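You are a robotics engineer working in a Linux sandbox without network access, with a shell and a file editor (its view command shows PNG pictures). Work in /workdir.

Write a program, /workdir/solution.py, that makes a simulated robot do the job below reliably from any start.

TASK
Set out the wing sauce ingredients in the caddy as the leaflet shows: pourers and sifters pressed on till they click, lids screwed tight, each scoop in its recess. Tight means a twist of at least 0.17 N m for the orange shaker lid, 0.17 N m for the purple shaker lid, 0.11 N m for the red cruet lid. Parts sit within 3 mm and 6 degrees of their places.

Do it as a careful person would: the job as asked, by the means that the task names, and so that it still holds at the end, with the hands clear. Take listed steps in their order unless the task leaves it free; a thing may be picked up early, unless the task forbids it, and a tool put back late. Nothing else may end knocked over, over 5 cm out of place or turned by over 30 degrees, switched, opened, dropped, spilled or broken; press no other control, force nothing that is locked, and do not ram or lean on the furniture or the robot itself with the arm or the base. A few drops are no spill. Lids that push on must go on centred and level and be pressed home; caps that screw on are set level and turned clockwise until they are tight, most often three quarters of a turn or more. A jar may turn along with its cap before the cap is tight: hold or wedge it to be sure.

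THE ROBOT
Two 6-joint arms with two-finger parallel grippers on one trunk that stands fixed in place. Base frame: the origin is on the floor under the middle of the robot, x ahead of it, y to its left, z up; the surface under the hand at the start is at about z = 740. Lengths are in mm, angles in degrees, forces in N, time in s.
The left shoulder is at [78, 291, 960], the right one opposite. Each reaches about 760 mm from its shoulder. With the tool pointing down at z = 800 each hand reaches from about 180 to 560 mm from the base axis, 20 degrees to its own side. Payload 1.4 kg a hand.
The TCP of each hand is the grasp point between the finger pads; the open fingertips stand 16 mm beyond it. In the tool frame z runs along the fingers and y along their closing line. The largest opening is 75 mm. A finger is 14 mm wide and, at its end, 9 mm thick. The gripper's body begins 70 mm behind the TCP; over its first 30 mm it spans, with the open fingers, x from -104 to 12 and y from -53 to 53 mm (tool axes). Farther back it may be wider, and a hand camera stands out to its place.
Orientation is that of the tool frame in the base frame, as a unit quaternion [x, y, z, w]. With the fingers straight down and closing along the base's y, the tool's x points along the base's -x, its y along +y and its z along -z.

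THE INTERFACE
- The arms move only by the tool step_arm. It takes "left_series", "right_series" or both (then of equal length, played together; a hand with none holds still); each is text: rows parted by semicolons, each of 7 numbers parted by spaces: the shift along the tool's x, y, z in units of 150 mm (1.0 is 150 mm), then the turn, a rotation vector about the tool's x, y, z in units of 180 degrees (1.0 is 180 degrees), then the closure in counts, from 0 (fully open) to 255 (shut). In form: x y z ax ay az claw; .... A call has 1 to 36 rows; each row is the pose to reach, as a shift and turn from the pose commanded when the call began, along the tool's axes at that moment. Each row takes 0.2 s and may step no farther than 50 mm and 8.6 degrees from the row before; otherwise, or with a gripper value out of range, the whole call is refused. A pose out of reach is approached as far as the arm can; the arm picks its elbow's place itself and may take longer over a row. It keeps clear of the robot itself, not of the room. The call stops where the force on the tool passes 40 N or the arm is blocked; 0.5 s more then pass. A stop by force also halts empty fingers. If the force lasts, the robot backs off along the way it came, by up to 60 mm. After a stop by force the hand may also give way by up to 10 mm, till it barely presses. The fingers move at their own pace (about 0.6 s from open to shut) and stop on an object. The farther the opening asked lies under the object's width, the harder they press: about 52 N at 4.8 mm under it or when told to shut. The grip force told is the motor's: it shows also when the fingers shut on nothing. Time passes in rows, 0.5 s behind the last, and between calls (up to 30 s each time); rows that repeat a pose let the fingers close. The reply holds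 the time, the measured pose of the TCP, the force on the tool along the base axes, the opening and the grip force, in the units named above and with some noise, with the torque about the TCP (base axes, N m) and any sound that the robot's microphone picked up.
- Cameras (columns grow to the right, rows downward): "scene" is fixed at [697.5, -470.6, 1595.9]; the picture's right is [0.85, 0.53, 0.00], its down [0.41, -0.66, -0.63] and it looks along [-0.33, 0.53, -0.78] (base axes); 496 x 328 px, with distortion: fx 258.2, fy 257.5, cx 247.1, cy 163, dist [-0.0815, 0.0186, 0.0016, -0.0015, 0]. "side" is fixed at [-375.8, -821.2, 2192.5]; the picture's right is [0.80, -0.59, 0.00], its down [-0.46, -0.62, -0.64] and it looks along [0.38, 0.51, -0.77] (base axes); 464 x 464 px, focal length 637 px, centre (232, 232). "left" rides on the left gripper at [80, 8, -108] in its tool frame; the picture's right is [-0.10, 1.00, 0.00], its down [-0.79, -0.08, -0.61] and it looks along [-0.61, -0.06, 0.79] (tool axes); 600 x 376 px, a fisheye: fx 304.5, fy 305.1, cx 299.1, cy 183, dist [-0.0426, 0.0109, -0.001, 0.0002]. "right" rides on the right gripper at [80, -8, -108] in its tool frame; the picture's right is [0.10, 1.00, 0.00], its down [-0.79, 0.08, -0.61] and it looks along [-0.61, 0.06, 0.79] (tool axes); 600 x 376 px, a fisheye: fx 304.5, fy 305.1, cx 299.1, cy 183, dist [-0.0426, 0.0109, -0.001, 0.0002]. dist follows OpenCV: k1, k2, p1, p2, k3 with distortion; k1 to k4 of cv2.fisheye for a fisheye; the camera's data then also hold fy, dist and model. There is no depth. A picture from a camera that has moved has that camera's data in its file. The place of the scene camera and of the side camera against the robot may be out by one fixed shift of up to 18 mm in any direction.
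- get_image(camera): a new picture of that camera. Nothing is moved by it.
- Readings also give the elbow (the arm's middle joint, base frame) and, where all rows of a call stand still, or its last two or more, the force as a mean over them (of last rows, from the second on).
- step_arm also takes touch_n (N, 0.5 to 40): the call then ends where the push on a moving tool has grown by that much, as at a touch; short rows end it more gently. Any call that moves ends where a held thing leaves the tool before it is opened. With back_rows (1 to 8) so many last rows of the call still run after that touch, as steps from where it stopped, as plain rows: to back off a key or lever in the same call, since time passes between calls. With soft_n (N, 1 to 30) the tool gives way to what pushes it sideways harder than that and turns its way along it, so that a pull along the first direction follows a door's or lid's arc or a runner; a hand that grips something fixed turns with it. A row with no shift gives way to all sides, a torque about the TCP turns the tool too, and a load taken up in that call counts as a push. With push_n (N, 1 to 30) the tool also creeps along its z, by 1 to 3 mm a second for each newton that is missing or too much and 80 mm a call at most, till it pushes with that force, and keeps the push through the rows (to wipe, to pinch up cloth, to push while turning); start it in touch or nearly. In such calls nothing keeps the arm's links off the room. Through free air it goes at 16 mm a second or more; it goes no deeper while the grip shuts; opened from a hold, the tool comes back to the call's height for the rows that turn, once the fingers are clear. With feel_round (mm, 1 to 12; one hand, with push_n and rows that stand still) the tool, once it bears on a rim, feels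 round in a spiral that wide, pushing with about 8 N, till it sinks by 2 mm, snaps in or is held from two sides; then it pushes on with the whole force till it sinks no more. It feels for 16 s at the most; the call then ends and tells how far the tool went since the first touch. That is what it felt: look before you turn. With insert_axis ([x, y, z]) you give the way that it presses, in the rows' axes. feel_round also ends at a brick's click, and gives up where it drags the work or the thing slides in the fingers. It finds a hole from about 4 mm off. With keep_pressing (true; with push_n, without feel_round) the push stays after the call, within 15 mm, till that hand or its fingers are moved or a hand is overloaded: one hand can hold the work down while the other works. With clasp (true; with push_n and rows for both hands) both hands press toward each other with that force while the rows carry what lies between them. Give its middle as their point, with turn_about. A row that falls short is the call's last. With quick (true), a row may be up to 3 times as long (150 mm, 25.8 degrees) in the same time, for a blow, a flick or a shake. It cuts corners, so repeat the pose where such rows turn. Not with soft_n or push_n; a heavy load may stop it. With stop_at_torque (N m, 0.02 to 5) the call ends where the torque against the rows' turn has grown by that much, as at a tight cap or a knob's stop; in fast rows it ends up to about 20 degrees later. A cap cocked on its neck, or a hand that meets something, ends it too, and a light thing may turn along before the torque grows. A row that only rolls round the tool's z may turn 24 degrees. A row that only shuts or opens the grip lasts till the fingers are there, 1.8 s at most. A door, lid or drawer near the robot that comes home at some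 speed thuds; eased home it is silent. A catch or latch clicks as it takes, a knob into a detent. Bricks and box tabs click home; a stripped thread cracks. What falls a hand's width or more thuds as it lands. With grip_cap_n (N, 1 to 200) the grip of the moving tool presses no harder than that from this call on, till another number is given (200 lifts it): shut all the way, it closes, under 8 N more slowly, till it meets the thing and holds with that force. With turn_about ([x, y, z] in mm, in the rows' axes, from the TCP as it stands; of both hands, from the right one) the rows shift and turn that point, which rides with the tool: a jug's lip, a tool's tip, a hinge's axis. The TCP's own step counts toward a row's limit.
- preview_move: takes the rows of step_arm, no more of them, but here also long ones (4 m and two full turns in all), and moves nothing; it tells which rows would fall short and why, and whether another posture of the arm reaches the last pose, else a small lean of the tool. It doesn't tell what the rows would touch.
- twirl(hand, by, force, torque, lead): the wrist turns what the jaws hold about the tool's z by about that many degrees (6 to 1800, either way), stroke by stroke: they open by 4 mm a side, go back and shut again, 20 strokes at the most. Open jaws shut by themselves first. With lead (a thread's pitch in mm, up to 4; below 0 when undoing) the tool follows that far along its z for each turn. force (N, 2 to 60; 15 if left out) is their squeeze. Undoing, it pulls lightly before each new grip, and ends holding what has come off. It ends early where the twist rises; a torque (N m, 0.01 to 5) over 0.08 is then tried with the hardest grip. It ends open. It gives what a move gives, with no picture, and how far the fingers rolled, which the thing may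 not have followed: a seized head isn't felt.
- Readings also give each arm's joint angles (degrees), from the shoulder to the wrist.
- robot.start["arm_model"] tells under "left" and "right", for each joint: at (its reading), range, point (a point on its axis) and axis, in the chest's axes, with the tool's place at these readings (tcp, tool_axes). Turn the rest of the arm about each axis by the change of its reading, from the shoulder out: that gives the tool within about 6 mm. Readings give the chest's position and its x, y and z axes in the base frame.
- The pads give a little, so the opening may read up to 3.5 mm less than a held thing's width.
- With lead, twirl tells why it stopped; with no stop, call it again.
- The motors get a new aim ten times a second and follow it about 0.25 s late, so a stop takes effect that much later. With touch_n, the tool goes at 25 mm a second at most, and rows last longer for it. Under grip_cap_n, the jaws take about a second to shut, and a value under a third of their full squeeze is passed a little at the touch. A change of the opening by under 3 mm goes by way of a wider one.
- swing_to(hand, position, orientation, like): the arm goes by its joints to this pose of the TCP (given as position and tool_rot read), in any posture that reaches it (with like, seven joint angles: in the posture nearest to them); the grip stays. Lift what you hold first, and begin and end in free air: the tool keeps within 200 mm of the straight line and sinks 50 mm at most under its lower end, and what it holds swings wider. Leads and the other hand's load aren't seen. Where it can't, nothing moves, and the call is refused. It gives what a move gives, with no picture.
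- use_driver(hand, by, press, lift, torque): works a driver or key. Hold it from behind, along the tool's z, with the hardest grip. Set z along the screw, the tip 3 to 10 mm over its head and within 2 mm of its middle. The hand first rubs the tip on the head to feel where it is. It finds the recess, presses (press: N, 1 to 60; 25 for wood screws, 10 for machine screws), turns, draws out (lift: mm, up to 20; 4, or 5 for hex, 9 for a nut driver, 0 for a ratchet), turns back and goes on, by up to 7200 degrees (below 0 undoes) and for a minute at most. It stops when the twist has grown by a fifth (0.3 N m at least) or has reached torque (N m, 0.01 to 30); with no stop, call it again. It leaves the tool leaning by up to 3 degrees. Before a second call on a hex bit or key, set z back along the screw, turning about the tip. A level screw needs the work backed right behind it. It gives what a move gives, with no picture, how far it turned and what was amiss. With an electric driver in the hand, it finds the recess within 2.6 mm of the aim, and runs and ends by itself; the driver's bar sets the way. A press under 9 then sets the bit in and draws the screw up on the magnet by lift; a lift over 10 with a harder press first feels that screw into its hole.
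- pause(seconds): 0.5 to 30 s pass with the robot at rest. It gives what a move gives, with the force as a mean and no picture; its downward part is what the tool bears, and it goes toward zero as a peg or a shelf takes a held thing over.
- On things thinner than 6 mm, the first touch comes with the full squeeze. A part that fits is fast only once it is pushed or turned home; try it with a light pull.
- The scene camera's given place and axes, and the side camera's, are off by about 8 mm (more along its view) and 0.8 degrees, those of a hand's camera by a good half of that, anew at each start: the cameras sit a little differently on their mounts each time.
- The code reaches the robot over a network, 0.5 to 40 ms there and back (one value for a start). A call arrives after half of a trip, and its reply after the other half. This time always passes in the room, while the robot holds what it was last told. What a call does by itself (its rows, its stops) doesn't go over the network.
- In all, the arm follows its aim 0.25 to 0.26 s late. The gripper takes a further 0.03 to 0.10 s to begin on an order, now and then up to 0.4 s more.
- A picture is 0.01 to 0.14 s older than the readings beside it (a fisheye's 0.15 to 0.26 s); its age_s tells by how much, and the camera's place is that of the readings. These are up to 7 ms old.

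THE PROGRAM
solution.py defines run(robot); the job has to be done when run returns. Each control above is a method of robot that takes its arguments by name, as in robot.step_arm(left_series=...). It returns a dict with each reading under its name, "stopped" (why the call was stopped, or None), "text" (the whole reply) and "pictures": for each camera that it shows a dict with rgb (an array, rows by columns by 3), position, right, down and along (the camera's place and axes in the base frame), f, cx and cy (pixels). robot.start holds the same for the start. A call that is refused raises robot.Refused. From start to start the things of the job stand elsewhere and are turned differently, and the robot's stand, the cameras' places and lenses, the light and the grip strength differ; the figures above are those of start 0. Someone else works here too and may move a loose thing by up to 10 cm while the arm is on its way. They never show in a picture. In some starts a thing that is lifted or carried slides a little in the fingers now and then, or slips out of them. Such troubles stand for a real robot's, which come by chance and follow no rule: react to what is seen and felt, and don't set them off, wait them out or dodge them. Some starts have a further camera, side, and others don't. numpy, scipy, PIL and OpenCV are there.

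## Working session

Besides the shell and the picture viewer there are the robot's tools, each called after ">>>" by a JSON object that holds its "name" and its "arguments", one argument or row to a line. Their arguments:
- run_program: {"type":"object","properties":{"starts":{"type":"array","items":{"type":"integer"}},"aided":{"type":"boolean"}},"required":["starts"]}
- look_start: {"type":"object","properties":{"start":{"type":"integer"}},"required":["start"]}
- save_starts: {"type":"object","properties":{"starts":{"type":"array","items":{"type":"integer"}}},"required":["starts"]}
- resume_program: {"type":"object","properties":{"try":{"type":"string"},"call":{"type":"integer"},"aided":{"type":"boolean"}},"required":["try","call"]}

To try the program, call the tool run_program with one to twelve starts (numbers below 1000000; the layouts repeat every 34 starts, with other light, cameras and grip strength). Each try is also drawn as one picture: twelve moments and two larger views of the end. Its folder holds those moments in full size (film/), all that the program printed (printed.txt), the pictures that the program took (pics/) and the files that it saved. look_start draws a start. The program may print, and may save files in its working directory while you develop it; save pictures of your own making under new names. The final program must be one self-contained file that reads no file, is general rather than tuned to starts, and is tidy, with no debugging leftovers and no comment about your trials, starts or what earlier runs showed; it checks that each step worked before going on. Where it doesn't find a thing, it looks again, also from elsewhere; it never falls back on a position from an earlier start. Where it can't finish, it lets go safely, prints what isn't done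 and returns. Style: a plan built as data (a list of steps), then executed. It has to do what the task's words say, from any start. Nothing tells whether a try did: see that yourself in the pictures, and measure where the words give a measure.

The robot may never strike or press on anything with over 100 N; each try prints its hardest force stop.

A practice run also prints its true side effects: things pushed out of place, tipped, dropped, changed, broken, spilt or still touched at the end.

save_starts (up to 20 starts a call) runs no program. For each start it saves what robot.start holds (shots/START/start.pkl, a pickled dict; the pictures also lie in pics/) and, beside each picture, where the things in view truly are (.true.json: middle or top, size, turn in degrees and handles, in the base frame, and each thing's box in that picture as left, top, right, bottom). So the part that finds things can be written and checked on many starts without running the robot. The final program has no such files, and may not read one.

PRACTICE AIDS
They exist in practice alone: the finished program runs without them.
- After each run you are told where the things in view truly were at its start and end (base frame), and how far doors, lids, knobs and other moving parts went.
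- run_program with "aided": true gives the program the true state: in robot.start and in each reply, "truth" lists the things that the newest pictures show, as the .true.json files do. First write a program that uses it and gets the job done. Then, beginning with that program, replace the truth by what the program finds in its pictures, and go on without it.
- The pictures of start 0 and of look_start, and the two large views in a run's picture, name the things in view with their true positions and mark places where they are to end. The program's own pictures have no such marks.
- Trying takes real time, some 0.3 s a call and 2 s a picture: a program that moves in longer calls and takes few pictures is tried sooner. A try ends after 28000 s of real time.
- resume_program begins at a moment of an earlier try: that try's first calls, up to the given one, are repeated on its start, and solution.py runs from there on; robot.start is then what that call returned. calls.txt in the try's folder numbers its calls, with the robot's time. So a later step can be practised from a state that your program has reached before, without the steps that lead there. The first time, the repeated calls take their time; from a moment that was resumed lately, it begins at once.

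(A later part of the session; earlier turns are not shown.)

```bash
cd /workdir && cat src/02t_things.py src/03_calibration.py
```

```text
# ---------------------------------------------------------------------------- things

TILTS = (-30, -20, -10, 0, 10, 20, 26, 32, 37, 41, 45, 48, 52, 57, 62, 67)
HIGH_TILTS = (-15, 0, 20, 37, 45, 48, 52, 57, 62)
RIGHTING_TILTS = (-45, -40, -35, -30, -25, 45, 50, 55, 60, 65)
ALL_ROUND = tuple(range(0, 360, 10))


@dataclass(frozen=True)
class Grip:
    """A place to hold a thing by: the point under the fingertips, the width there, and how the tool may stand.

    dip is how much deeper the fingers go if nothing stops them.
    """
    point: tuple
    width: float
    headings: tuple = ALL_ROUND
    tilts: tuple = TILTS
    cost: float = 0.0
    dip: float = 0.0


@dataclass(frozen=True)
class Kind:
    """What is known of a thing beforehand. Its frame has its origin under its upright axis.

    drawn lists blocks, the one of its colour first, each with the weights of its rim, its sides and its foot.
    colour is a logarithm, taken against the caddy's bamboo. period is the turn after which it looks the same.
    righting is the grip by which it can be stood up when it has fallen over.
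    """
    name: str
    family: str
    colour: tuple
    drawn: tuple
    solids: tuple
    grips: tuple
    righting: Grip = None
    period: float = 0.0
    weight: float = 0.0

    @property
    def top(self):
        return max(block.high for block in self.solids)

    @property
    def body(self):
        """The block of its colour."""
        return self.drawn[0][0]

    def edges(self, eye):
        parts = []
        for block, rim, sides, foot in self.drawn:
            around = 4 * int(np.clip((block.width + block.depth) / 7, 3, 11))
            upward = int(np.clip((block.high - block.low) / 4 + 1, 2, 10))
            shown = (block.facing(around, eye) > 0) | (eye[2] > block.high)
            parts += [block.rim(around, weight=rim)[shown], block.limbs(upward, eye, weight=sides),
                      block.foot(around, eye, weight=foot)]
        edges = Edges.join(parts)
        edges = edges[edges.weight > 0]
        for block in self.solids if self.family in ("pourer", "scoop") else [self.body] * int(eye[2] < self.body.high):
            edges = edges[~block.crosses(eye, edges.places, -0.7)]
        return edges

    @property
    def lying(self):
        """Its frame when it lies on its side, with the middle of its coloured part over the origin."""
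        return pose(rx(90), (0, (self.body.low + self.body.high) / 2, self.righting.width / 2))

    def lying_outline(self):
        """The level edges that it shows from above when it lies."""
        edges = self.edges(apply(inverse(self.lying), 400 * UP))
        places, along = apply(self.lying, edges.places), rotate(rx(90), edges.along)
        shown = (np.abs(along[:, 2]) < 0.7) & (places[:, 2] > self.lying[2, 3] - 4)
        places[:, 2] = 8 * np.round(places[:, 2] / 8)
        return Edges.of(places, along, unit(np.cross(UP, along)), weight=edges.weight)[shown]

    def bowl_outline(self, eye):
        """A scoop's bowl against what lies round it."""
        bowl, darker = self.solids[0], (-1, -1, 0)
        edges = Edges.join([bowl.rim(60, darker)[bowl.facing(60, eye) <= 0], bowl.foot(60, eye, darker),
                            bowl.limbs(4, eye, darker)])
        return edges[~np.any([block.crosses(eye, edges.places) | (block.distance(edges.places) < 2.5)
                              for block in self.solids[1:]], 0)]

    def rims(self, only_round):
        return Edges.join([block.rim(40, weight=rim) for block, rim, _, _ in self.drawn
                           if rim == 1 and (block.depth == 2 * block.corner or not only_round)])


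def cruet(name, colour, weight, side, corner, neck, heights):
    fill, shoulder_z, neck_z, top = heights
    drawn = ((square(side - 3.6, corner - 1.8, 5, fill), 1, 1, 0.6), (disc(neck, neck_z, top - 0.7), 1, 1, 1),
             (disc(neck - 4.5, 0, top), 0.4, 0, 0))
    solids = (square(side, corner, 0, shoulder_z), disc(neck, shoulder_z, neck_z, taper=(neck - side) / 2),
              disc(neck, neck_z, top))
    period = 0 if 2 * corner == side else 90
    righting = Grip((0, 0, 48), side, ALL_ROUND[::9 if period else 1], RIGHTING_TILTS)
    return Kind(name, "bottle", colour, drawn, solids, (Grip((0, 0, neck_z + 2), neck),), righting, period, weight)


def shaker(name, colour, weight, side, mouth, fill, top):
    ring = disc(mouth + 6.5, top - 15.6, top - 7.6)
    drawn = ((square(side - 4.3, 0.235 * side - 2, 7, fill), 1, 1, 0.6), (disc(mouth, top - 8, top - 0.5), 1, 1, 0),
             (disc(mouth - 3, 0, top + 1), 0.6, 0, 0), (ring, 0.5, 1, 1))
    solids = (square(side, 9, 0, top - 22), ring, disc(mouth, 0, top))
    righting = Grip((0, 0, 40), side, ALL_ROUND[::9], RIGHTING_TILTS)
    return Kind(name, "bottle", colour, drawn, solids, (Grip((0, 0, top - 14), ring.width),), righting, 90, weight)


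def pourer(name, colour, size):
    collar, spout, lip = disc(size, 0, 13.8), disc(11.9, 14, 27, taper=-1.8), disc(13.9, 27.5, 29)
    drawn = ((collar, 1, 1, 1), (spout, 0, 1, 0), (lip, 1, 0, 0), (disc(10.3, 0, 29), 1, 0, 0))
    grips = (Grip((0, 0, 2.5), size), Grip((0, 0, 16.5), 14.3, tilts=HIGH_TILTS, cost=1.5))
    righting = Grip((0, 0, 1.5), size, tilts=RIGHTING_TILTS)
    return Kind(name, "pourer", colour, drawn, (collar, disc(13, 14, 29)), grips, righting)


def cap(name, family, colour, size, top, grip_low):
    body = disc(size, 0, top)
    grips = (Grip((0, 0, grip_low), size), Grip((0, 0, top - 6), size, tilts=HIGH_TILTS, cost=1.5))
    return Kind(name, family, colour, ((body, 1, 1, 1),), (body,), grips[:1 + (family == "lid")])


def scoop(name, size, top):
    bowl, peg = disc(size, 0, top, taper=2.8), disc(8.2, 0, 10, y=FOOT_Y - BOWL_Y)
    start, end = size / 2 + 9.2, 102.3
    handle = Block(13, end - start, 4, 10.3, 15.1, y=-(end + start) / 2)
    neck = Block(9, 12, 0, top - 4, top - 0.5, y=-size / 2 - 5)
    across = (90, -90)
    slanted = tuple(side + lean for lean in (-45, -30, -15, 0, 15, 30, 45) for side in across)
    grips = (*(Grip((0, -along, 7), 13, across) for along in (start + 9, start + 24, 76)),
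             Grip((0, -93, 7), 13, across, cost=1.0),
             Grip((0, 0, 2.5), size, slanted, cost=1.2), Grip((0, 0, max(top - 8, 7)), size, slanted, cost=2.0),
             *(Grip((0, -along, 13.6), 13, across, (-10, 0, 10), cost=2.0, dip=2.0) for along in (start + 15, 70)))
    return Kind(name, "scoop", (-2.45, -2.1, -0.9), ((bowl, 1, 1, 1), (handle, 1, 0, 1), (peg, 0, 1, 0.6)),
                (bowl, handle, peg, neck), grips, period=360)


KINDS = {kind.name: kind for kind in (
    cruet("soy cruet", (-0.95, -0.75, -0.25), 2.2, 41, 20.5, 19.0, (77.5, 84, 100.2, 122)),
    cruet("vinegar cruet", (0.27, 0.5, 0.8), 2.5, 46.2, 23.1, 24.7, (77.7, 84, 100.4, 126)),
    cruet("maple cruet", (0.0, -0.2, -0.22), 3.7, 44.4, 9.8, 22.9, (85.3, 92, 108, 128)),
    shaker("ginger shaker", (-0.03, 0.1, 0.27), 1.5, 41.8, 28.4, 62.0, 88),
    shaker("garlic shaker", (0.13, 0.4, 0.82), 1.8, 50.9, 36.2, 68.4, 94),
    pourer("blue pourer", (-1.7, -0.9, 0.1), 25.3), pourer("beige pourer", (0.0, 0.1, 0.35), 31.5),
    cap("yellow sifter", "sifter", (0.1, 0.2, -0.4), 34.6, 8.6, 1.5),
    cap("white sifter", "sifter", (0.2, 0.4, 0.9), 42.6, 8.6, 1.5),
    cap("red cruet lid", "lid", (0.0, -1.0, -0.5), 30.2, 17.0, 4),
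    cap("orange shaker lid", "lid", (0.1, -0.2, -0.9), 42.3, 19.3, 5),
    cap("purple shaker lid", "lid", (-0.5, -0.6, 0.5), 50.4, 19.3, 5),
    scoop("half teaspoon scoop", 22.2, 11.8), scoop("teaspoon scoop", 27.7, 13.0),
    scoop("half tablespoon scoop", 31.6, 15.0), scoop("tablespoon scoop", 39.6, 19.0))}

TRAY_RIM, TRAY_FLOOR = Block(320, 240, 16, 0, 12, wall=3), Block(320, 240, 16, 0, 4)
CARD_LEAN, CARD_WIDTH, CARD_HEIGHT = 29.5, 425.0, 304.0
PALER, BLUER = (-0.3, 0.3, 1), (-1, 0, 1)


def tray_edges(eye):
    """A tray's silhouette."""
    return Edges.join([TRAY_RIM.rim(140, BLUER)[TRAY_RIM.facing(140, eye) <= 0], TRAY_RIM.foot(140, eye, BLUER)])


def leaflet_edges(eye):
    """The leaflet's frame has its origin in the middle of its foot, and x toward its back."""
    part, slope, sideways = np.linspace(0.03, 0.97, 30)[:, None], ry(CARD_LEAN) @ UP, np.array([0, 1.0, 0])
    foot = Edges.of((part - 0.5) * CARD_WIDTH * sideways, sideways, slope, PALER)
    return Edges.join([foot] + [Edges.of(CARD_WIDTH / 2 * side + part * CARD_HEIGHT * slope, slope, -side)
                                for side in (-sideways, sideways)])
# ---------------------------------------------------------------------------- calibration

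# How the true arm may differ from its readings: (count, deviation) of each kind of error.
ARM_ERRORS = {"base_shift": (3, 5.0), "base_lean": (2, 0.8), "zero": (6, 2.0), "sag": (3, 0.8), "slack": (6, 0.12),
              "length": (3, 0.7), "lens_shift": (3, 4.0), "lens_turn": (3, 0.35), "drift": (6, 0.07)}
ERROR_SIGMA = np.concatenate([[sigma] * count for count, sigma in ARM_ERRORS.values()])
ERROR_SPLITS = np.cumsum([count for count, _ in ARM_ERRORS.values()])[:-1]


def true_camera(hand, q, play, errors):
    """Where a hand's camera truly is at these joint readings; play is the side each gear lies on."""
    e, side = dict(zip(ARM_ERRORS, np.split(errors, ERROR_SPLITS, -1))), SIDE[hand]
    tool, chain = forward(hand, q)
    elbow, wrist, gripper = (norm((place - chain[..., 0, :])[..., :2])
                             for place in (chain[..., 1, :], chain[..., 2, :], apply(tool, (-44, 0, -110))))
    elbow = elbow * np.sign(q[..., 1])
    levers = np.stack([(gripper + 0.9 * wrist + 1.2 * elbow) / 1000, (gripper + 0.9 * wrist - 1.9 * elbow) / 500,
                       (gripper - wrist) / 100], -1)
    q = q + e["zero"] + e["slack"] * play + e["drift"]
    q[..., 1:4] += e["sag"] * levers
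    rot = rx(e["base_lean"][..., 0]) @ ry(e["base_lean"][..., 1]) @ rz(-side * q[..., 0])
    place = shoulder(hand) + e["base_shift"] + rot @ [20.0, 0, 0]
    for k, (angle, link) in enumerate(((q[..., 1], UPPER_ARM), (q[..., 2] - 90, FOREARM), (q[..., 3] - 90, WRIST))):
        rot = rot @ ry(angle)
        place = place + rot @ link + e["length"][..., k:k + 1] * (rot @ unit(np.array(link)))
    rot = rot @ rx(side * (q[..., 4] - 90)) @ rz(side * q[..., 5])
    return pose(rot @ DOWN, place + rot @ HAND) @ nominal_mount(hand) @ pose(turn(e["lens_turn"]), e["lens_shift"])


class Calibration:
    """A Kalman filter over both arms' errors and the caddy's place, fed by pictures of the caddy."""

    def __init__(self):
        size = len(ERROR_SIGMA)
        self.part = {hand: slice(k * size, (k + 1) * size) for k, hand in enumerate(SIDE)}
        self.sigma = np.r_[ERROR_SIGMA, ERROR_SIGMA, 300.0, 300.0, 90.0]
        self.state, self.covariance = np.zeros(len(self.sigma)), np.diag(self.sigma ** 2)
        self.mount = {hand: nominal_mount(hand) for hand in SIDE}
        self.last = {}

    @staticmethod
    def _caddy(state):
        return pose(rz(state[..., -1]), np.stack([state[..., -3], state[..., -2], TABLE_Z + 0 * state[..., -1]], -1))

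    @property
    def caddy(self):
        return self._caddy(self.state)

    def camera(self, hand, q, play):
        return true_camera(hand, q, play, self.state[self.part[hand]])

    def tool(self, hand, q, play):
        return self.camera(hand, q, play) @ inverse(self.mount[hand])

    def readings(self, hand, tools, guess=None, play=0.0):
        """What the motors read when the tool is truly at these poses; the better the guess, the closer."""
        q = joints_for(hand, tools) if guess is None else guess
        return joints_for(hand, forward(hand, q)[0] @ inverse(self.tool(hand, q, play)) @ tools)

    def travel(self, hand, q):
        """The small errors that no model explains fade and come anew as the arm moves."""
        moved = np.abs(q - self.last.get(hand, q))
        keep = np.exp(-moved / 8 - norm(moved) / 40)
        drift = np.arange(self.part[hand].stop - 6, self.part[hand].stop)
        self.state[drift] *= keep
        self.covariance[drift] *= keep[:, None]
        self.covariance[:, drift] *= keep
        self.covariance[drift, drift] += (1 - keep ** 2) * self.sigma[drift] ** 2 + 0.01 ** 2
        self.last[hand] = q

    def loosen(self, shift_by, turn_by):
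        """The caddy may have moved by about this much."""
        self.covariance = self.covariance + np.diag(np.r_[0 * self.sigma[3:], shift_by, shift_by, turn_by] ** 2)

    def _view(self, shot, around):
        """The caddy in the camera's frame at a state, and how its twist goes with the state."""
        states = around + np.vstack([np.zeros(len(around)), 1e-3 * np.eye(len(around))])
        views = inverse(true_camera(shot.hand, shot.joints, shot.play, states[:, self.part[shot.hand]]))
        views = views @ self._caddy(states)
        return views[0], twist(inverse(views[0]) @ views[1:]).T / 1e-3

    def expect(self, shot):
        self.travel(shot.hand, shot.joints)
        view, slope = self._view(shot, self.state)
        return view, slope @ self.covariance @ slope.T

    def update(self, shot, fit, around=None):
        self.travel(shot.hand, shot.joints)
        around = self.state if around is None else around
        view, slope = self._view(shot, around)
        miss = twist(inverse(view) @ fit.frame) - slope @ (self.state - around)
        noise = 2 * np.linalg.inv(fit.information + 1e-4 * np.eye(6))
        gain = self.covariance @ slope.T @ np.linalg.inv(slope @ self.covariance @ slope.T + noise)
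        self.state = self.state + gain @ miss
        self.covariance = self.covariance - gain @ slope @ self.covariance
        self.covariance = (self.covariance + self.covariance.T) / 2

    def start_over(self, sightings):
        """Solves anew from (shot, fit) pairs, however far the arms are out."""
        caddy = sightings[0][0].camera @ sightings[0][1].frame
        around = np.r_[np.zeros(len(self.sigma) - 3), caddy[:2, 3], yaw_of(caddy)]
        for _ in range(3):
            self.state = np.r_[np.zeros(len(around) - 3), around[-3:]]
            self.covariance, self.last = np.diag(self.sigma ** 2), {}
            for shot, fit in sightings:
                self.update(shot, fit, around)
            around = self.state


def cover_gripper(shot, mount, margin=2.5):
    """Marks the pixels that the hand's own gripper covers."""
    shot.clear = shot.lit.astype(np.uint8)
    part = np.linspace(0, 1, 5)[:, None, None, None]
    for hull in gripper_hulls(shot.opening):
        points = (hull[:, None] + part * (hull[None] - hull[:, None])).reshape(-1, 3)
        corners = cv2.convexHull(np.round(8 * shot.project(apply(inverse(mount), points))).astype(np.int32))
        cv2.fillConvexPoly(shot.clear, corners, 0, shift=3)
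        cv2.polylines(shot.clear, [corners], True, 0, int(2 * margin), shift=3)


def find_mount(shots):
    """The camera's true place on the gripper, from the fingers' outlines in some of its pictures."""
    nominal, total, moment = nominal_mount(shots[0].hand), np.zeros((6, 6)), np.zeros(6)
    sigma = np.array([5, 4, 5, 0.3, 0.3, 0.3])
    shots = [copy(shot) for shot in shots]
    for shot in shots:
        shot.clear = shot.lit.astype(np.uint8)
    fits = [locate(shot, lambda eye: finger_edges(shot.opening), inverse(nominal), sigma) for shot in shots]
    best = max(fit.support for fit in fits)
    for fit in fits:
        if fit.support > best - 0.12:
            total += fit.information
            moment += fit.information @ twist(nominal @ fit.frame)
    return inverse(from_twist(np.linalg.solve(total + 1e-6 * np.eye(6), moment))) @ nominal


def find_caddy(shot, hidden=None):
    """Looks for the caddy anywhere in a picture, even before the arm is calibrated."""
    grid, best = Grid((60, -270), (830, 500), 3.0), None
    edges = caddy_edges(np.array([0, 0, 1000.0]))
    hints = [hint for error in (-44, -22, 0, 22, 44)
             for hint in sweep(shot, edges, grid, TABLE_Z + error, np.arange(0, 360, 4), 1.5, 3)]
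    for _, frame in sorted(hints, key=lambda hint: -hint[0])[:6]:
        frame = inverse(shot.camera) @ frame
        ray = unit(inverse(frame)[:3, 3])
        covariance = np.diag(np.square([4, 4, 4, 3, 3, 2.0]))
        covariance[:3, :3] += 15 ** 2 * np.outer(ray, ray)
        for part in (1, 0.5, 0.2):
            fit = locate(shot, caddy_edges, frame, part * covariance, hidden)
            frame = fit.frame
        if fit.seen > 0.35 and (best is None or fit.support > best.support):
            best = fit
        if best is not None and best.support > 0.72:
            break
    return best if best is not None and best.support > 0.6 else None
```

```bash
cd /workdir && cat src/06_room.py
```

```text
# ---------------------------------------------------------------------------- the room

TABLE_LOW, TABLE_HIGH = np.array([150.0, -540.0]), np.array([810.0, 780.0])
TALLEST = 135.0
SMALL = "pourer", "sifter", "lid"
LEVELS = TABLE_Z + np.array([3.0, DECK_Z, RIM_Z])


def table_points(pitch):
    xs, ys = (np.arange(low, high, pitch) for low, high in zip(TABLE_LOW + pitch / 2, TABLE_HIGH))
    return np.stack(np.meshgrid(xs, ys, TABLE_Z), -1).reshape(-1, 3)


class Room:
    """Where things are. What stands in the caddy is kept in the caddy's frame and moves with it.

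    fast names the things that are pressed or screwed on. missed lists the (name, place) pairs where a thing
    was expected in vain, barred the (hand, tool pose) pairs that have led to a setback in the step at hand.
    """

    def __init__(self, calibration):
        self.calibration = calibration
        self.loose, self.seated, self.fast = {}, {}, set()
        self.trays, self.leaflet, self.vacated, self.missed, self.barred = [], None, [], [], []

    @property
    def caddy(self):
        return self.calibration.caddy

    def frames(self, skip=()):
        known = {**self.loose, **{name: self.caddy @ frame for name, frame in self.seated.items()}}
        return {name: frame for name, frame in known.items() if name not in skip}

    def forget(self, name):
        self.loose.pop(name, None)
        self.seated.pop(name, None)

    def lose(self, name, place):
        if name not in self.fast:
            self.forget(name)
            self.missed.append((name, place))

    def missed_at(self, name):
        return np.reshape([place for other, place in self.missed if other == name], (-1, 3))

    def has_fallen(self, name):
        return name in self.loose and is_fallen(self.loose[name])

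    def stack(self, frame):
        """The seated things on one upright with this frame."""
        return [name for name, seat in self.seated.items() if norm((self.caddy @ seat - frame)[:2, 3]) < 15]

    def imagine(self, seats):
        """The room as it will be with these things (name: frame in the caddy) seated too."""
        later = copy(self)
        later.loose = {name: frame for name, frame in self.loose.items() if name not in seats}
        later.seated = {**seats, **self.seated}
        return later

    def floors(self):
        return ([(pose(), Block(3000, 3000, 0, 0, TABLE_Z)), (self.caddy, CADDY_BLOCKS[0])]
                + [(tray, TRAY_FLOOR) for tray in self.trays])

    def level(self, places):
        """The height of the surface under each place."""
        under = np.concatenate([places[..., :2], np.full(places.shape[:-1] + (1,), TABLE_Z)], -1)
        return np.max([np.where(block.distance(apply(inverse(frame), under)) < 0.01, frame[2, 3] + block.high, 0)
                       for frame, block in self.floors() + [(self.caddy, CADDY_BLOCKS[1])]], 0)

    def in_well(self, places):
        local = apply(inverse(self.caddy), places)
        return np.any([replace(well, low=5, high=RIM_Z + 6).distance(local) < 0 for well in WELLS], 0)

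    def may_lean(self, kind, frame):
        """Only a fallen thing may be aslant, or a scoop or a bottle that reaches over a rim, a step or a hole."""
        if is_fallen(frame) or kind.family in SMALL:
            return is_fallen(frame)
        balls, holes = block_balls(kind.solids, frame), [(self.caddy, block) for block in RECESSES + WELLS]
        return np.ptp(self.level(balls[:, :3])) > 0 or least_gap(balls, self.rims() + holes) < 1

    def stand(self, kind, frame):
        """A measured pose, set on the surface under it; but a bottle may be caught on a rim or in a well."""
        leans = self.may_lean(kind, frame)
        if kind.family == "bottle" and not is_fallen(frame):
            if self.in_well(frame[:3, 3]) or (leans and lean_of(frame) > 4):
                return frame
            leans = False
        yaw, pitch = np.degrees(np.arctan2([frame[1, 0], frame[2, 1]], [frame[0, 0], frame[2, 2]]))
        height = self.level(apply(frame, 0.3 * kind.top * UP)) + (kind.righting.width / 2 if is_fallen(frame) else 0)
        return pose(rz(yaw) @ rx(pitch * leans), [*frame[:2, 3], height])

    def put(self, name, frame):
        self.forget(name)
        self.loose[name] = self.stand(KINDS[name], frame)

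    def card(self):
        """The leaflet; while it is not found, all the room that it may take."""
        foot, width = (shift(560, 0, TABLE_Z), 3000) if self.leaflet is None else (self.leaflet, CARD_WIDTH + 8)
        return foot @ pose(ry(CARD_LEAN)), Block(200, width, 0, -100, CARD_HEIGHT + 5, x=98)

    def things(self, skip=()):
        return [(frame, block) for name, frame in self.frames(skip).items() for block in KINDS[name].solids]

    def rims(self):
        return [(tray, TRAY_RIM) for tray in self.trays]

    def walls(self, skip=()):
        """All that stands up from the floors."""
        return self.rims() + [self.card(), (self.caddy, CADDY_BLOCKS[1])] + self.things(skip)

    def obstacles(self, skip=()):
        return self.floors() + self.walls(skip)

    def overhead(self):
        """Obstacles for an arm that can't be sure where things stand."""
        return self.walls() + [(pose(), Block(3000, 3000, 0, 0, TABLE_Z + TALLEST))]

    def may_hold(self, kind, places):
        """Whether a loose thing may be at these places: on a surface that high, and in no other thing."""
        taken = [(frame, replace(block, low=-50)) for frame, block in self.things() if not is_fallen(frame)]
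        taken += [(self.caddy, block) for block in RECESSES + WELLS if kind.family in SMALL]
        taken += [] if self.leaflet is None else [self.card()]
        return np.all([(np.abs(self.level(places) - places[..., 2]) < 6) | self.in_well(places)]
                      + [block.distance(apply(inverse(frame), places)) > 2 for frame, block in taken], 0)

    def is_taken(self, kind, frame):
        """Whether a thing at this frame would be where another one is known to be."""
        points = np.vstack([apply(frame, 5 * UP), block_balls(kind.solids, frame)[:, :3]])
        inside = np.any([block.distance(apply(inverse(at), points)) < 4 for at, block in self.things()], 0)
        return inside.any() and (inside[0] or inside.mean() > 0.3)

    def cover(self, shot, skip=(), more=()):
        """Tells which points (camera's frame) lie behind something."""
        blocks = self.things(skip) + list(more) + [(pose(), PLATE)]

        def hidden(points):
            points, covered = apply(shot.camera, points), np.zeros(len(points), bool)
            for frame, block in blocks:
                back = inverse(frame)
                covered |= block.crosses(apply(back, shot.camera[:3, 3]), apply(back, points), 1.0)
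            return covered
        return hidden


# ---------------------------------------------------------------------------- finding things

FOUND, LIKELY, SURE = 0.42, 0.54, 0.64


def bamboo_colour(shots, caddy):
    """The deck's colour in one camera's pictures, where it has no glare."""
    deck = apply(caddy, [[x, y, DECK_Z] for x in range(-70, 150, 15) for y in (-70, -55, -40)])
    colours = np.vstack([sample(shot.rgb, shot.pixels(deck))[shot.quality(deck) > 0] for shot in shots])
    order = np.argsort(colours[:, 2] / colours[:, 0])
    return colours[order[len(order) // 10:len(order) // 2]].mean(0)


def likeness(kind, colours, bamboo):
    """How like the thing's colour these are, from 0 to 1; glare may pale it."""
    best, ratios = 0, np.maximum((colours + 8) / (bamboo + 8), 0.01)
    for glare in (0.0, 0.15, 0.4):
        miss = np.log(ratios / (np.exp(kind.colour) + glare * np.array([1, 1.3, 2])))
        light = miss.mean(-1)
        hue = norm(miss - light[..., None])
        best = np.maximum(best, (1 - 0.6 * glare) / (1 + hue ** 2 / 0.12 + light ** 2 / 0.7))
    return best


def distinct(hints, apart, count):
    """The best supported among (score, frame) hints from several pictures; what lies is told apart by direction too."""
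    chosen, scores = [], np.array([score for score, _ in hints])
    places = np.reshape([np.r_[frame[:2, 3], 30 * frame[:2, 2]] for _, frame in hints], (-1, 4))
    backing = [np.sort(scores[norm(places - place) < apart])[-4:].sum() for place in places]
    for index in np.argsort(-scores - 0.3 * np.array(backing)):
        if (norm(places[chosen] - places[index]) > apart).all() and len(chosen) < count:
            chosen.append(index)
    return [hints[index][1] for index in chosen]


def examine(model, points, frame, sigma, shots, judge=lambda shot, frame: 1.0):
    """How well the pictures that show a place best bear out a model there, and the pose they give it."""
    views = sorted(((shot.quality(apply(frame, points)).mean(), k) for k, shot in enumerate(shots)), reverse=True)
    results = []
    for quality, index in views[:4]:
        shot = shots[index]
        if len(results) == 2 and max(results[0][0], results[1][0]) < 0.3:
            break
        if quality > max(0.15, 0.4 * views[0][0]):
            fit = locate(shot, model, inverse(shot.camera) @ frame, sigma)
            found = shot.camera @ fit.frame
            results.append((fit.support * min(1, 2 * fit.seen) * judge(shot, found), quality, found))
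    if not results:
        return 0.0, frame
    merits, qualities, frames = (np.array(column) for column in zip(*results))
    weights = qualities * (merits + 0.01) ** 3
    return (0.6 * merits.max() + 0.4 * merits @ qualities / (qualities.sum() + 0.1),
            frame @ from_twist(weights @ twist(inverse(frame) @ frames) / weights.sum()))


def find_furniture(room, shots):
    """Finds the two trays and the leaflet."""
    grid = Grid(TABLE_LOW - 60, TABLE_HIGH + 60, 4.0)
    cells = np.dstack([grid.xy, np.full(grid.shape, TABLE_Z)])
    off_caddy = CADDY_BLOCKS[0].distance(apply(inverse(room.caddy), cells)) > 20
    beyond = off_caddy & (cells[..., 0] > room.caddy[0, 3] + 100)

    def finds(model, height, yaws, area, leeway):
        edges, found, sigma = model(1000 * UP), [], np.array([7, leeway, 3, 0.4, 0.4, 2])
        hints = [hint for shot in shots
                 for hint in sweep(shot, edges[edges.places[:, 2] == height], grid, TABLE_Z, yaws, 1.2, 3, area)]
        results = [examine(model, edges.places[edges.places[:, 2] < 100], frame, sigma, shots)
                   for frame in distinct(hints, 30, 8)]
        for merit, frame in sorted(results, key=lambda result: -result[0]):
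            if merit > 0.55 and all(norm(frame[:2, 3] - other[:2, 3]) > 200 for other in found):
                found.append(on_table(frame))
        return found
    room.trays = finds(tray_edges, TRAY_RIM.high, np.arange(0, 180, 4), off_caddy, 7)[:2]
    room.leaflet = next(iter(finds(leaflet_edges, 0, np.arange(-20, 21, 2), beyond, 25)), room.leaflet)


def hints_of(kind, shot, room, level, fallen, count):
    """Places at one level in one picture with the thing's colour and its rims."""
    points, body = table_points(30), kind.body
    points[:, 2] = level
    shown = points[(shot.quality(points) > 0.3) & room.may_hold(kind, points), :2]
    if not len(shown):
        return []
    grid = Grid(shown.min(0) - 40, shown.max(0) + 40, 1.6)
    height = kind.righting.width / 2 if fallen else body.high
    colours = cv2.GaussianBlur(grid.view(shot, level + height)[0], (0, 0), body.width / 14)[::2, ::2]
    cells = np.dstack([grid.xy[::2, ::2], np.full(colours.shape[:2], level)])
    quality = shot.quality(cells.reshape(-1, 3) + [0, 0, kind.top / 2]).reshape(cells.shape[:2])
    favour = likeness(kind, colours, shot.bamboo) * room.may_hold(kind, cells) * np.minimum(quality / 0.4, 1)
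    favour = cv2.resize(favour, grid.shape[::-1])
    if fallen:
        hints = sweep(shot, kind.lying_outline(), grid, level, np.arange(0, 360, 10), 1.0, count, favour)
        return [(score, frame @ kind.lying) for score, frame in hints]
    yaws = np.arange(0, 90, 15) if kind.period == 90 else [0]
    return sweep(shot, kind.rims(len(yaws) == 1), grid, level, yaws, 0.6, count, favour)


def merit_at(kind, frame, shots, room):
    """How well the pictures bear out a thing at about this frame, in edges and colour; and the pose they give it."""
    body, fallen = kind.body, is_fallen(frame)
    points = np.vstack([block.outline(6)[0] for block, _, _, _ in kind.drawn])
    patch = disc(0.65 * body.width, 0, (body.low + body.high) / 2 if fallen else body.high).outline(16)[0]

    def judge(shot, found):
        colour = np.median(sample(shot.rgb, shot.pixels(apply(found, patch))), 0)
        return np.sqrt(likeness(kind, colour, shot.bamboo))
    sigma = [5, 5, 3, 3.0 if kind.family == "scoop" else 0.4, 0.4, 4 if kind.period else 0.01]
    found = examine(kind.edges, points, frame, np.array([6, 3, 7, 3, 6, 0.01] if fallen else sigma), shots, judge)
    if kind.family == "bottle" and not fallen and found[0] < SURE and room.may_lean(kind, frame):
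        spread = np.diag([4, 4, 6, 6, 6, sigma[5]])
        spread[:2, 3:5] = np.radians(6) * body.high * np.array([[0, -1], [1, 0]])
        for part in (1, 0.3):
            merit, frame = examine(kind.edges, points, frame, part * spread @ spread.T, shots, judge)
        found = (merit, frame) if merit > found[0] + 0.05 else found
    return found


def weigh_up(kind, hint, shots, room):
    """The merit of a hint, and the pose that the pictures give the thing there."""
    frame = room.stand(kind, hint)
    frames = [frame]
    if kind.period and not is_fallen(frame):
        extent = 110 * kind.period / 360 + 20
        grid = Grid(frame[:2, 3] - extent, frame[:2, 3] + extent, 1.6)
        near = np.exp(-norm(grid.xy - frame[:2, 3]) ** 2 / 200)
        best = sorted(shots, key=lambda shot: -shot.quality(apply(frame, kind.body.outline(6)[0])).mean())[:3]
        turns = [hint for shot in best for hint in
                 sweep(shot, kind.rims(False), grid, frame[2, 3], np.arange(0, kind.period, 5), 1.0, 1, near)]
        frames = [frame] if kind.period == 90 or not turns else []
        for _, turned in sorted(turns, key=lambda hint: -hint[0]):
            if len(frames) < 2 and all(abs(wrap(yaw_of(turned) - yaw_of(other), kind.period)) > 10 for other in frames):
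                frames.append(turned)
    return max((merit_at(kind, frame, shots, room) for frame in frames), key=lambda found: found[0])


def leads_on(kind, shots, room, levels, fallen=False, thorough=True):
    """Yields (merit, frame) where the pictures seem to show a thing and no other one is known to be."""
    hints = [hint for shot in shots for level in levels
             for hint in hints_of(kind, shot, room, level, fallen, 5 if thorough else 3)]
    for hint in distinct(hints, 14, 2 * len(shots) + 8 if thorough else 6):
        merit, frame = weigh_up(kind, hint, shots, room)
        frame = room.stand(kind, frame)
        if merit > FOUND and not room.is_taken(kind, frame):
            yield merit, frame
            if merit > SURE - 0.08 * (kind.family == "bottle") and kind.family != "scoop":
                return


def find_things(room, names, shots, thorough):
    """Enters these things where the pictures show them, no two at one place; gives those that remain in doubt."""
    leads, places = [], []
    for name in names:
        room.forget(name)
    for row, name in enumerate(names):
        for merit, frame in leads_on(KINDS[name], shots, room, LEVELS[:1], thorough=thorough):
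            column = next((k for k, place in enumerate(places) if norm(place - frame[:3, 3]) < 22), len(places))
            places[column:column + 1] = [frame[:3, 3]]
            leads.append((merit, row, column, frame))
    merits, frames = np.zeros((len(names), len(places))), {}
    for merit, row, column, frame in sorted(leads, key=lambda lead: lead[0]):
        merits[row, column], frames[row, column] = merit, frame
    chosen = list(zip(*linear_sum_assignment(np.maximum(merits - FOUND / 2, 0), maximize=True)))
    for row, column in set(chosen) & set(frames):
        room.put(names[row], frames[row, column])
    sure = [names[row] for row, column in chosen if merits[row, column] > LIKELY]
    return [name for name in names if name not in sure]


def fresh_leads(room, name, shots):
    """Leads on a lost thing, standing or fallen; each earlier miss at a place counts against it."""
    kind = KINDS[name]
    leads = list(leads_on(kind, shots, room, LEVELS))
    if kind.righting and max([merit for merit, _ in leads] + [0]) < SURE:
        leads += leads_on(kind, shots, room, LEVELS, fallen=True)
    return [(merit - 0.08 * (norm((room.missed_at(name) - frame[:3, 3])[:, :2]) < 15).sum(), frame)
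            for merit, frame in leads]


def find_on_seat(room, name, seat, shots):
    """Enters a thing that was lost by its seat (caddy's frame), if the pictures show it there; tells whether."""
    misses = norm((room.missed_at(name) - apply(room.caddy, seat[:3, 3]))[:, :2]) < 30
    if misses[-1:].any() and misses.sum() < 3:
        merit, frame = merit_at(KINDS[name], room.caddy @ seat, shots, room)
        if merit > FOUND:
            room.seated[name] = inverse(room.caddy) @ frame
    return name in room.seated
```

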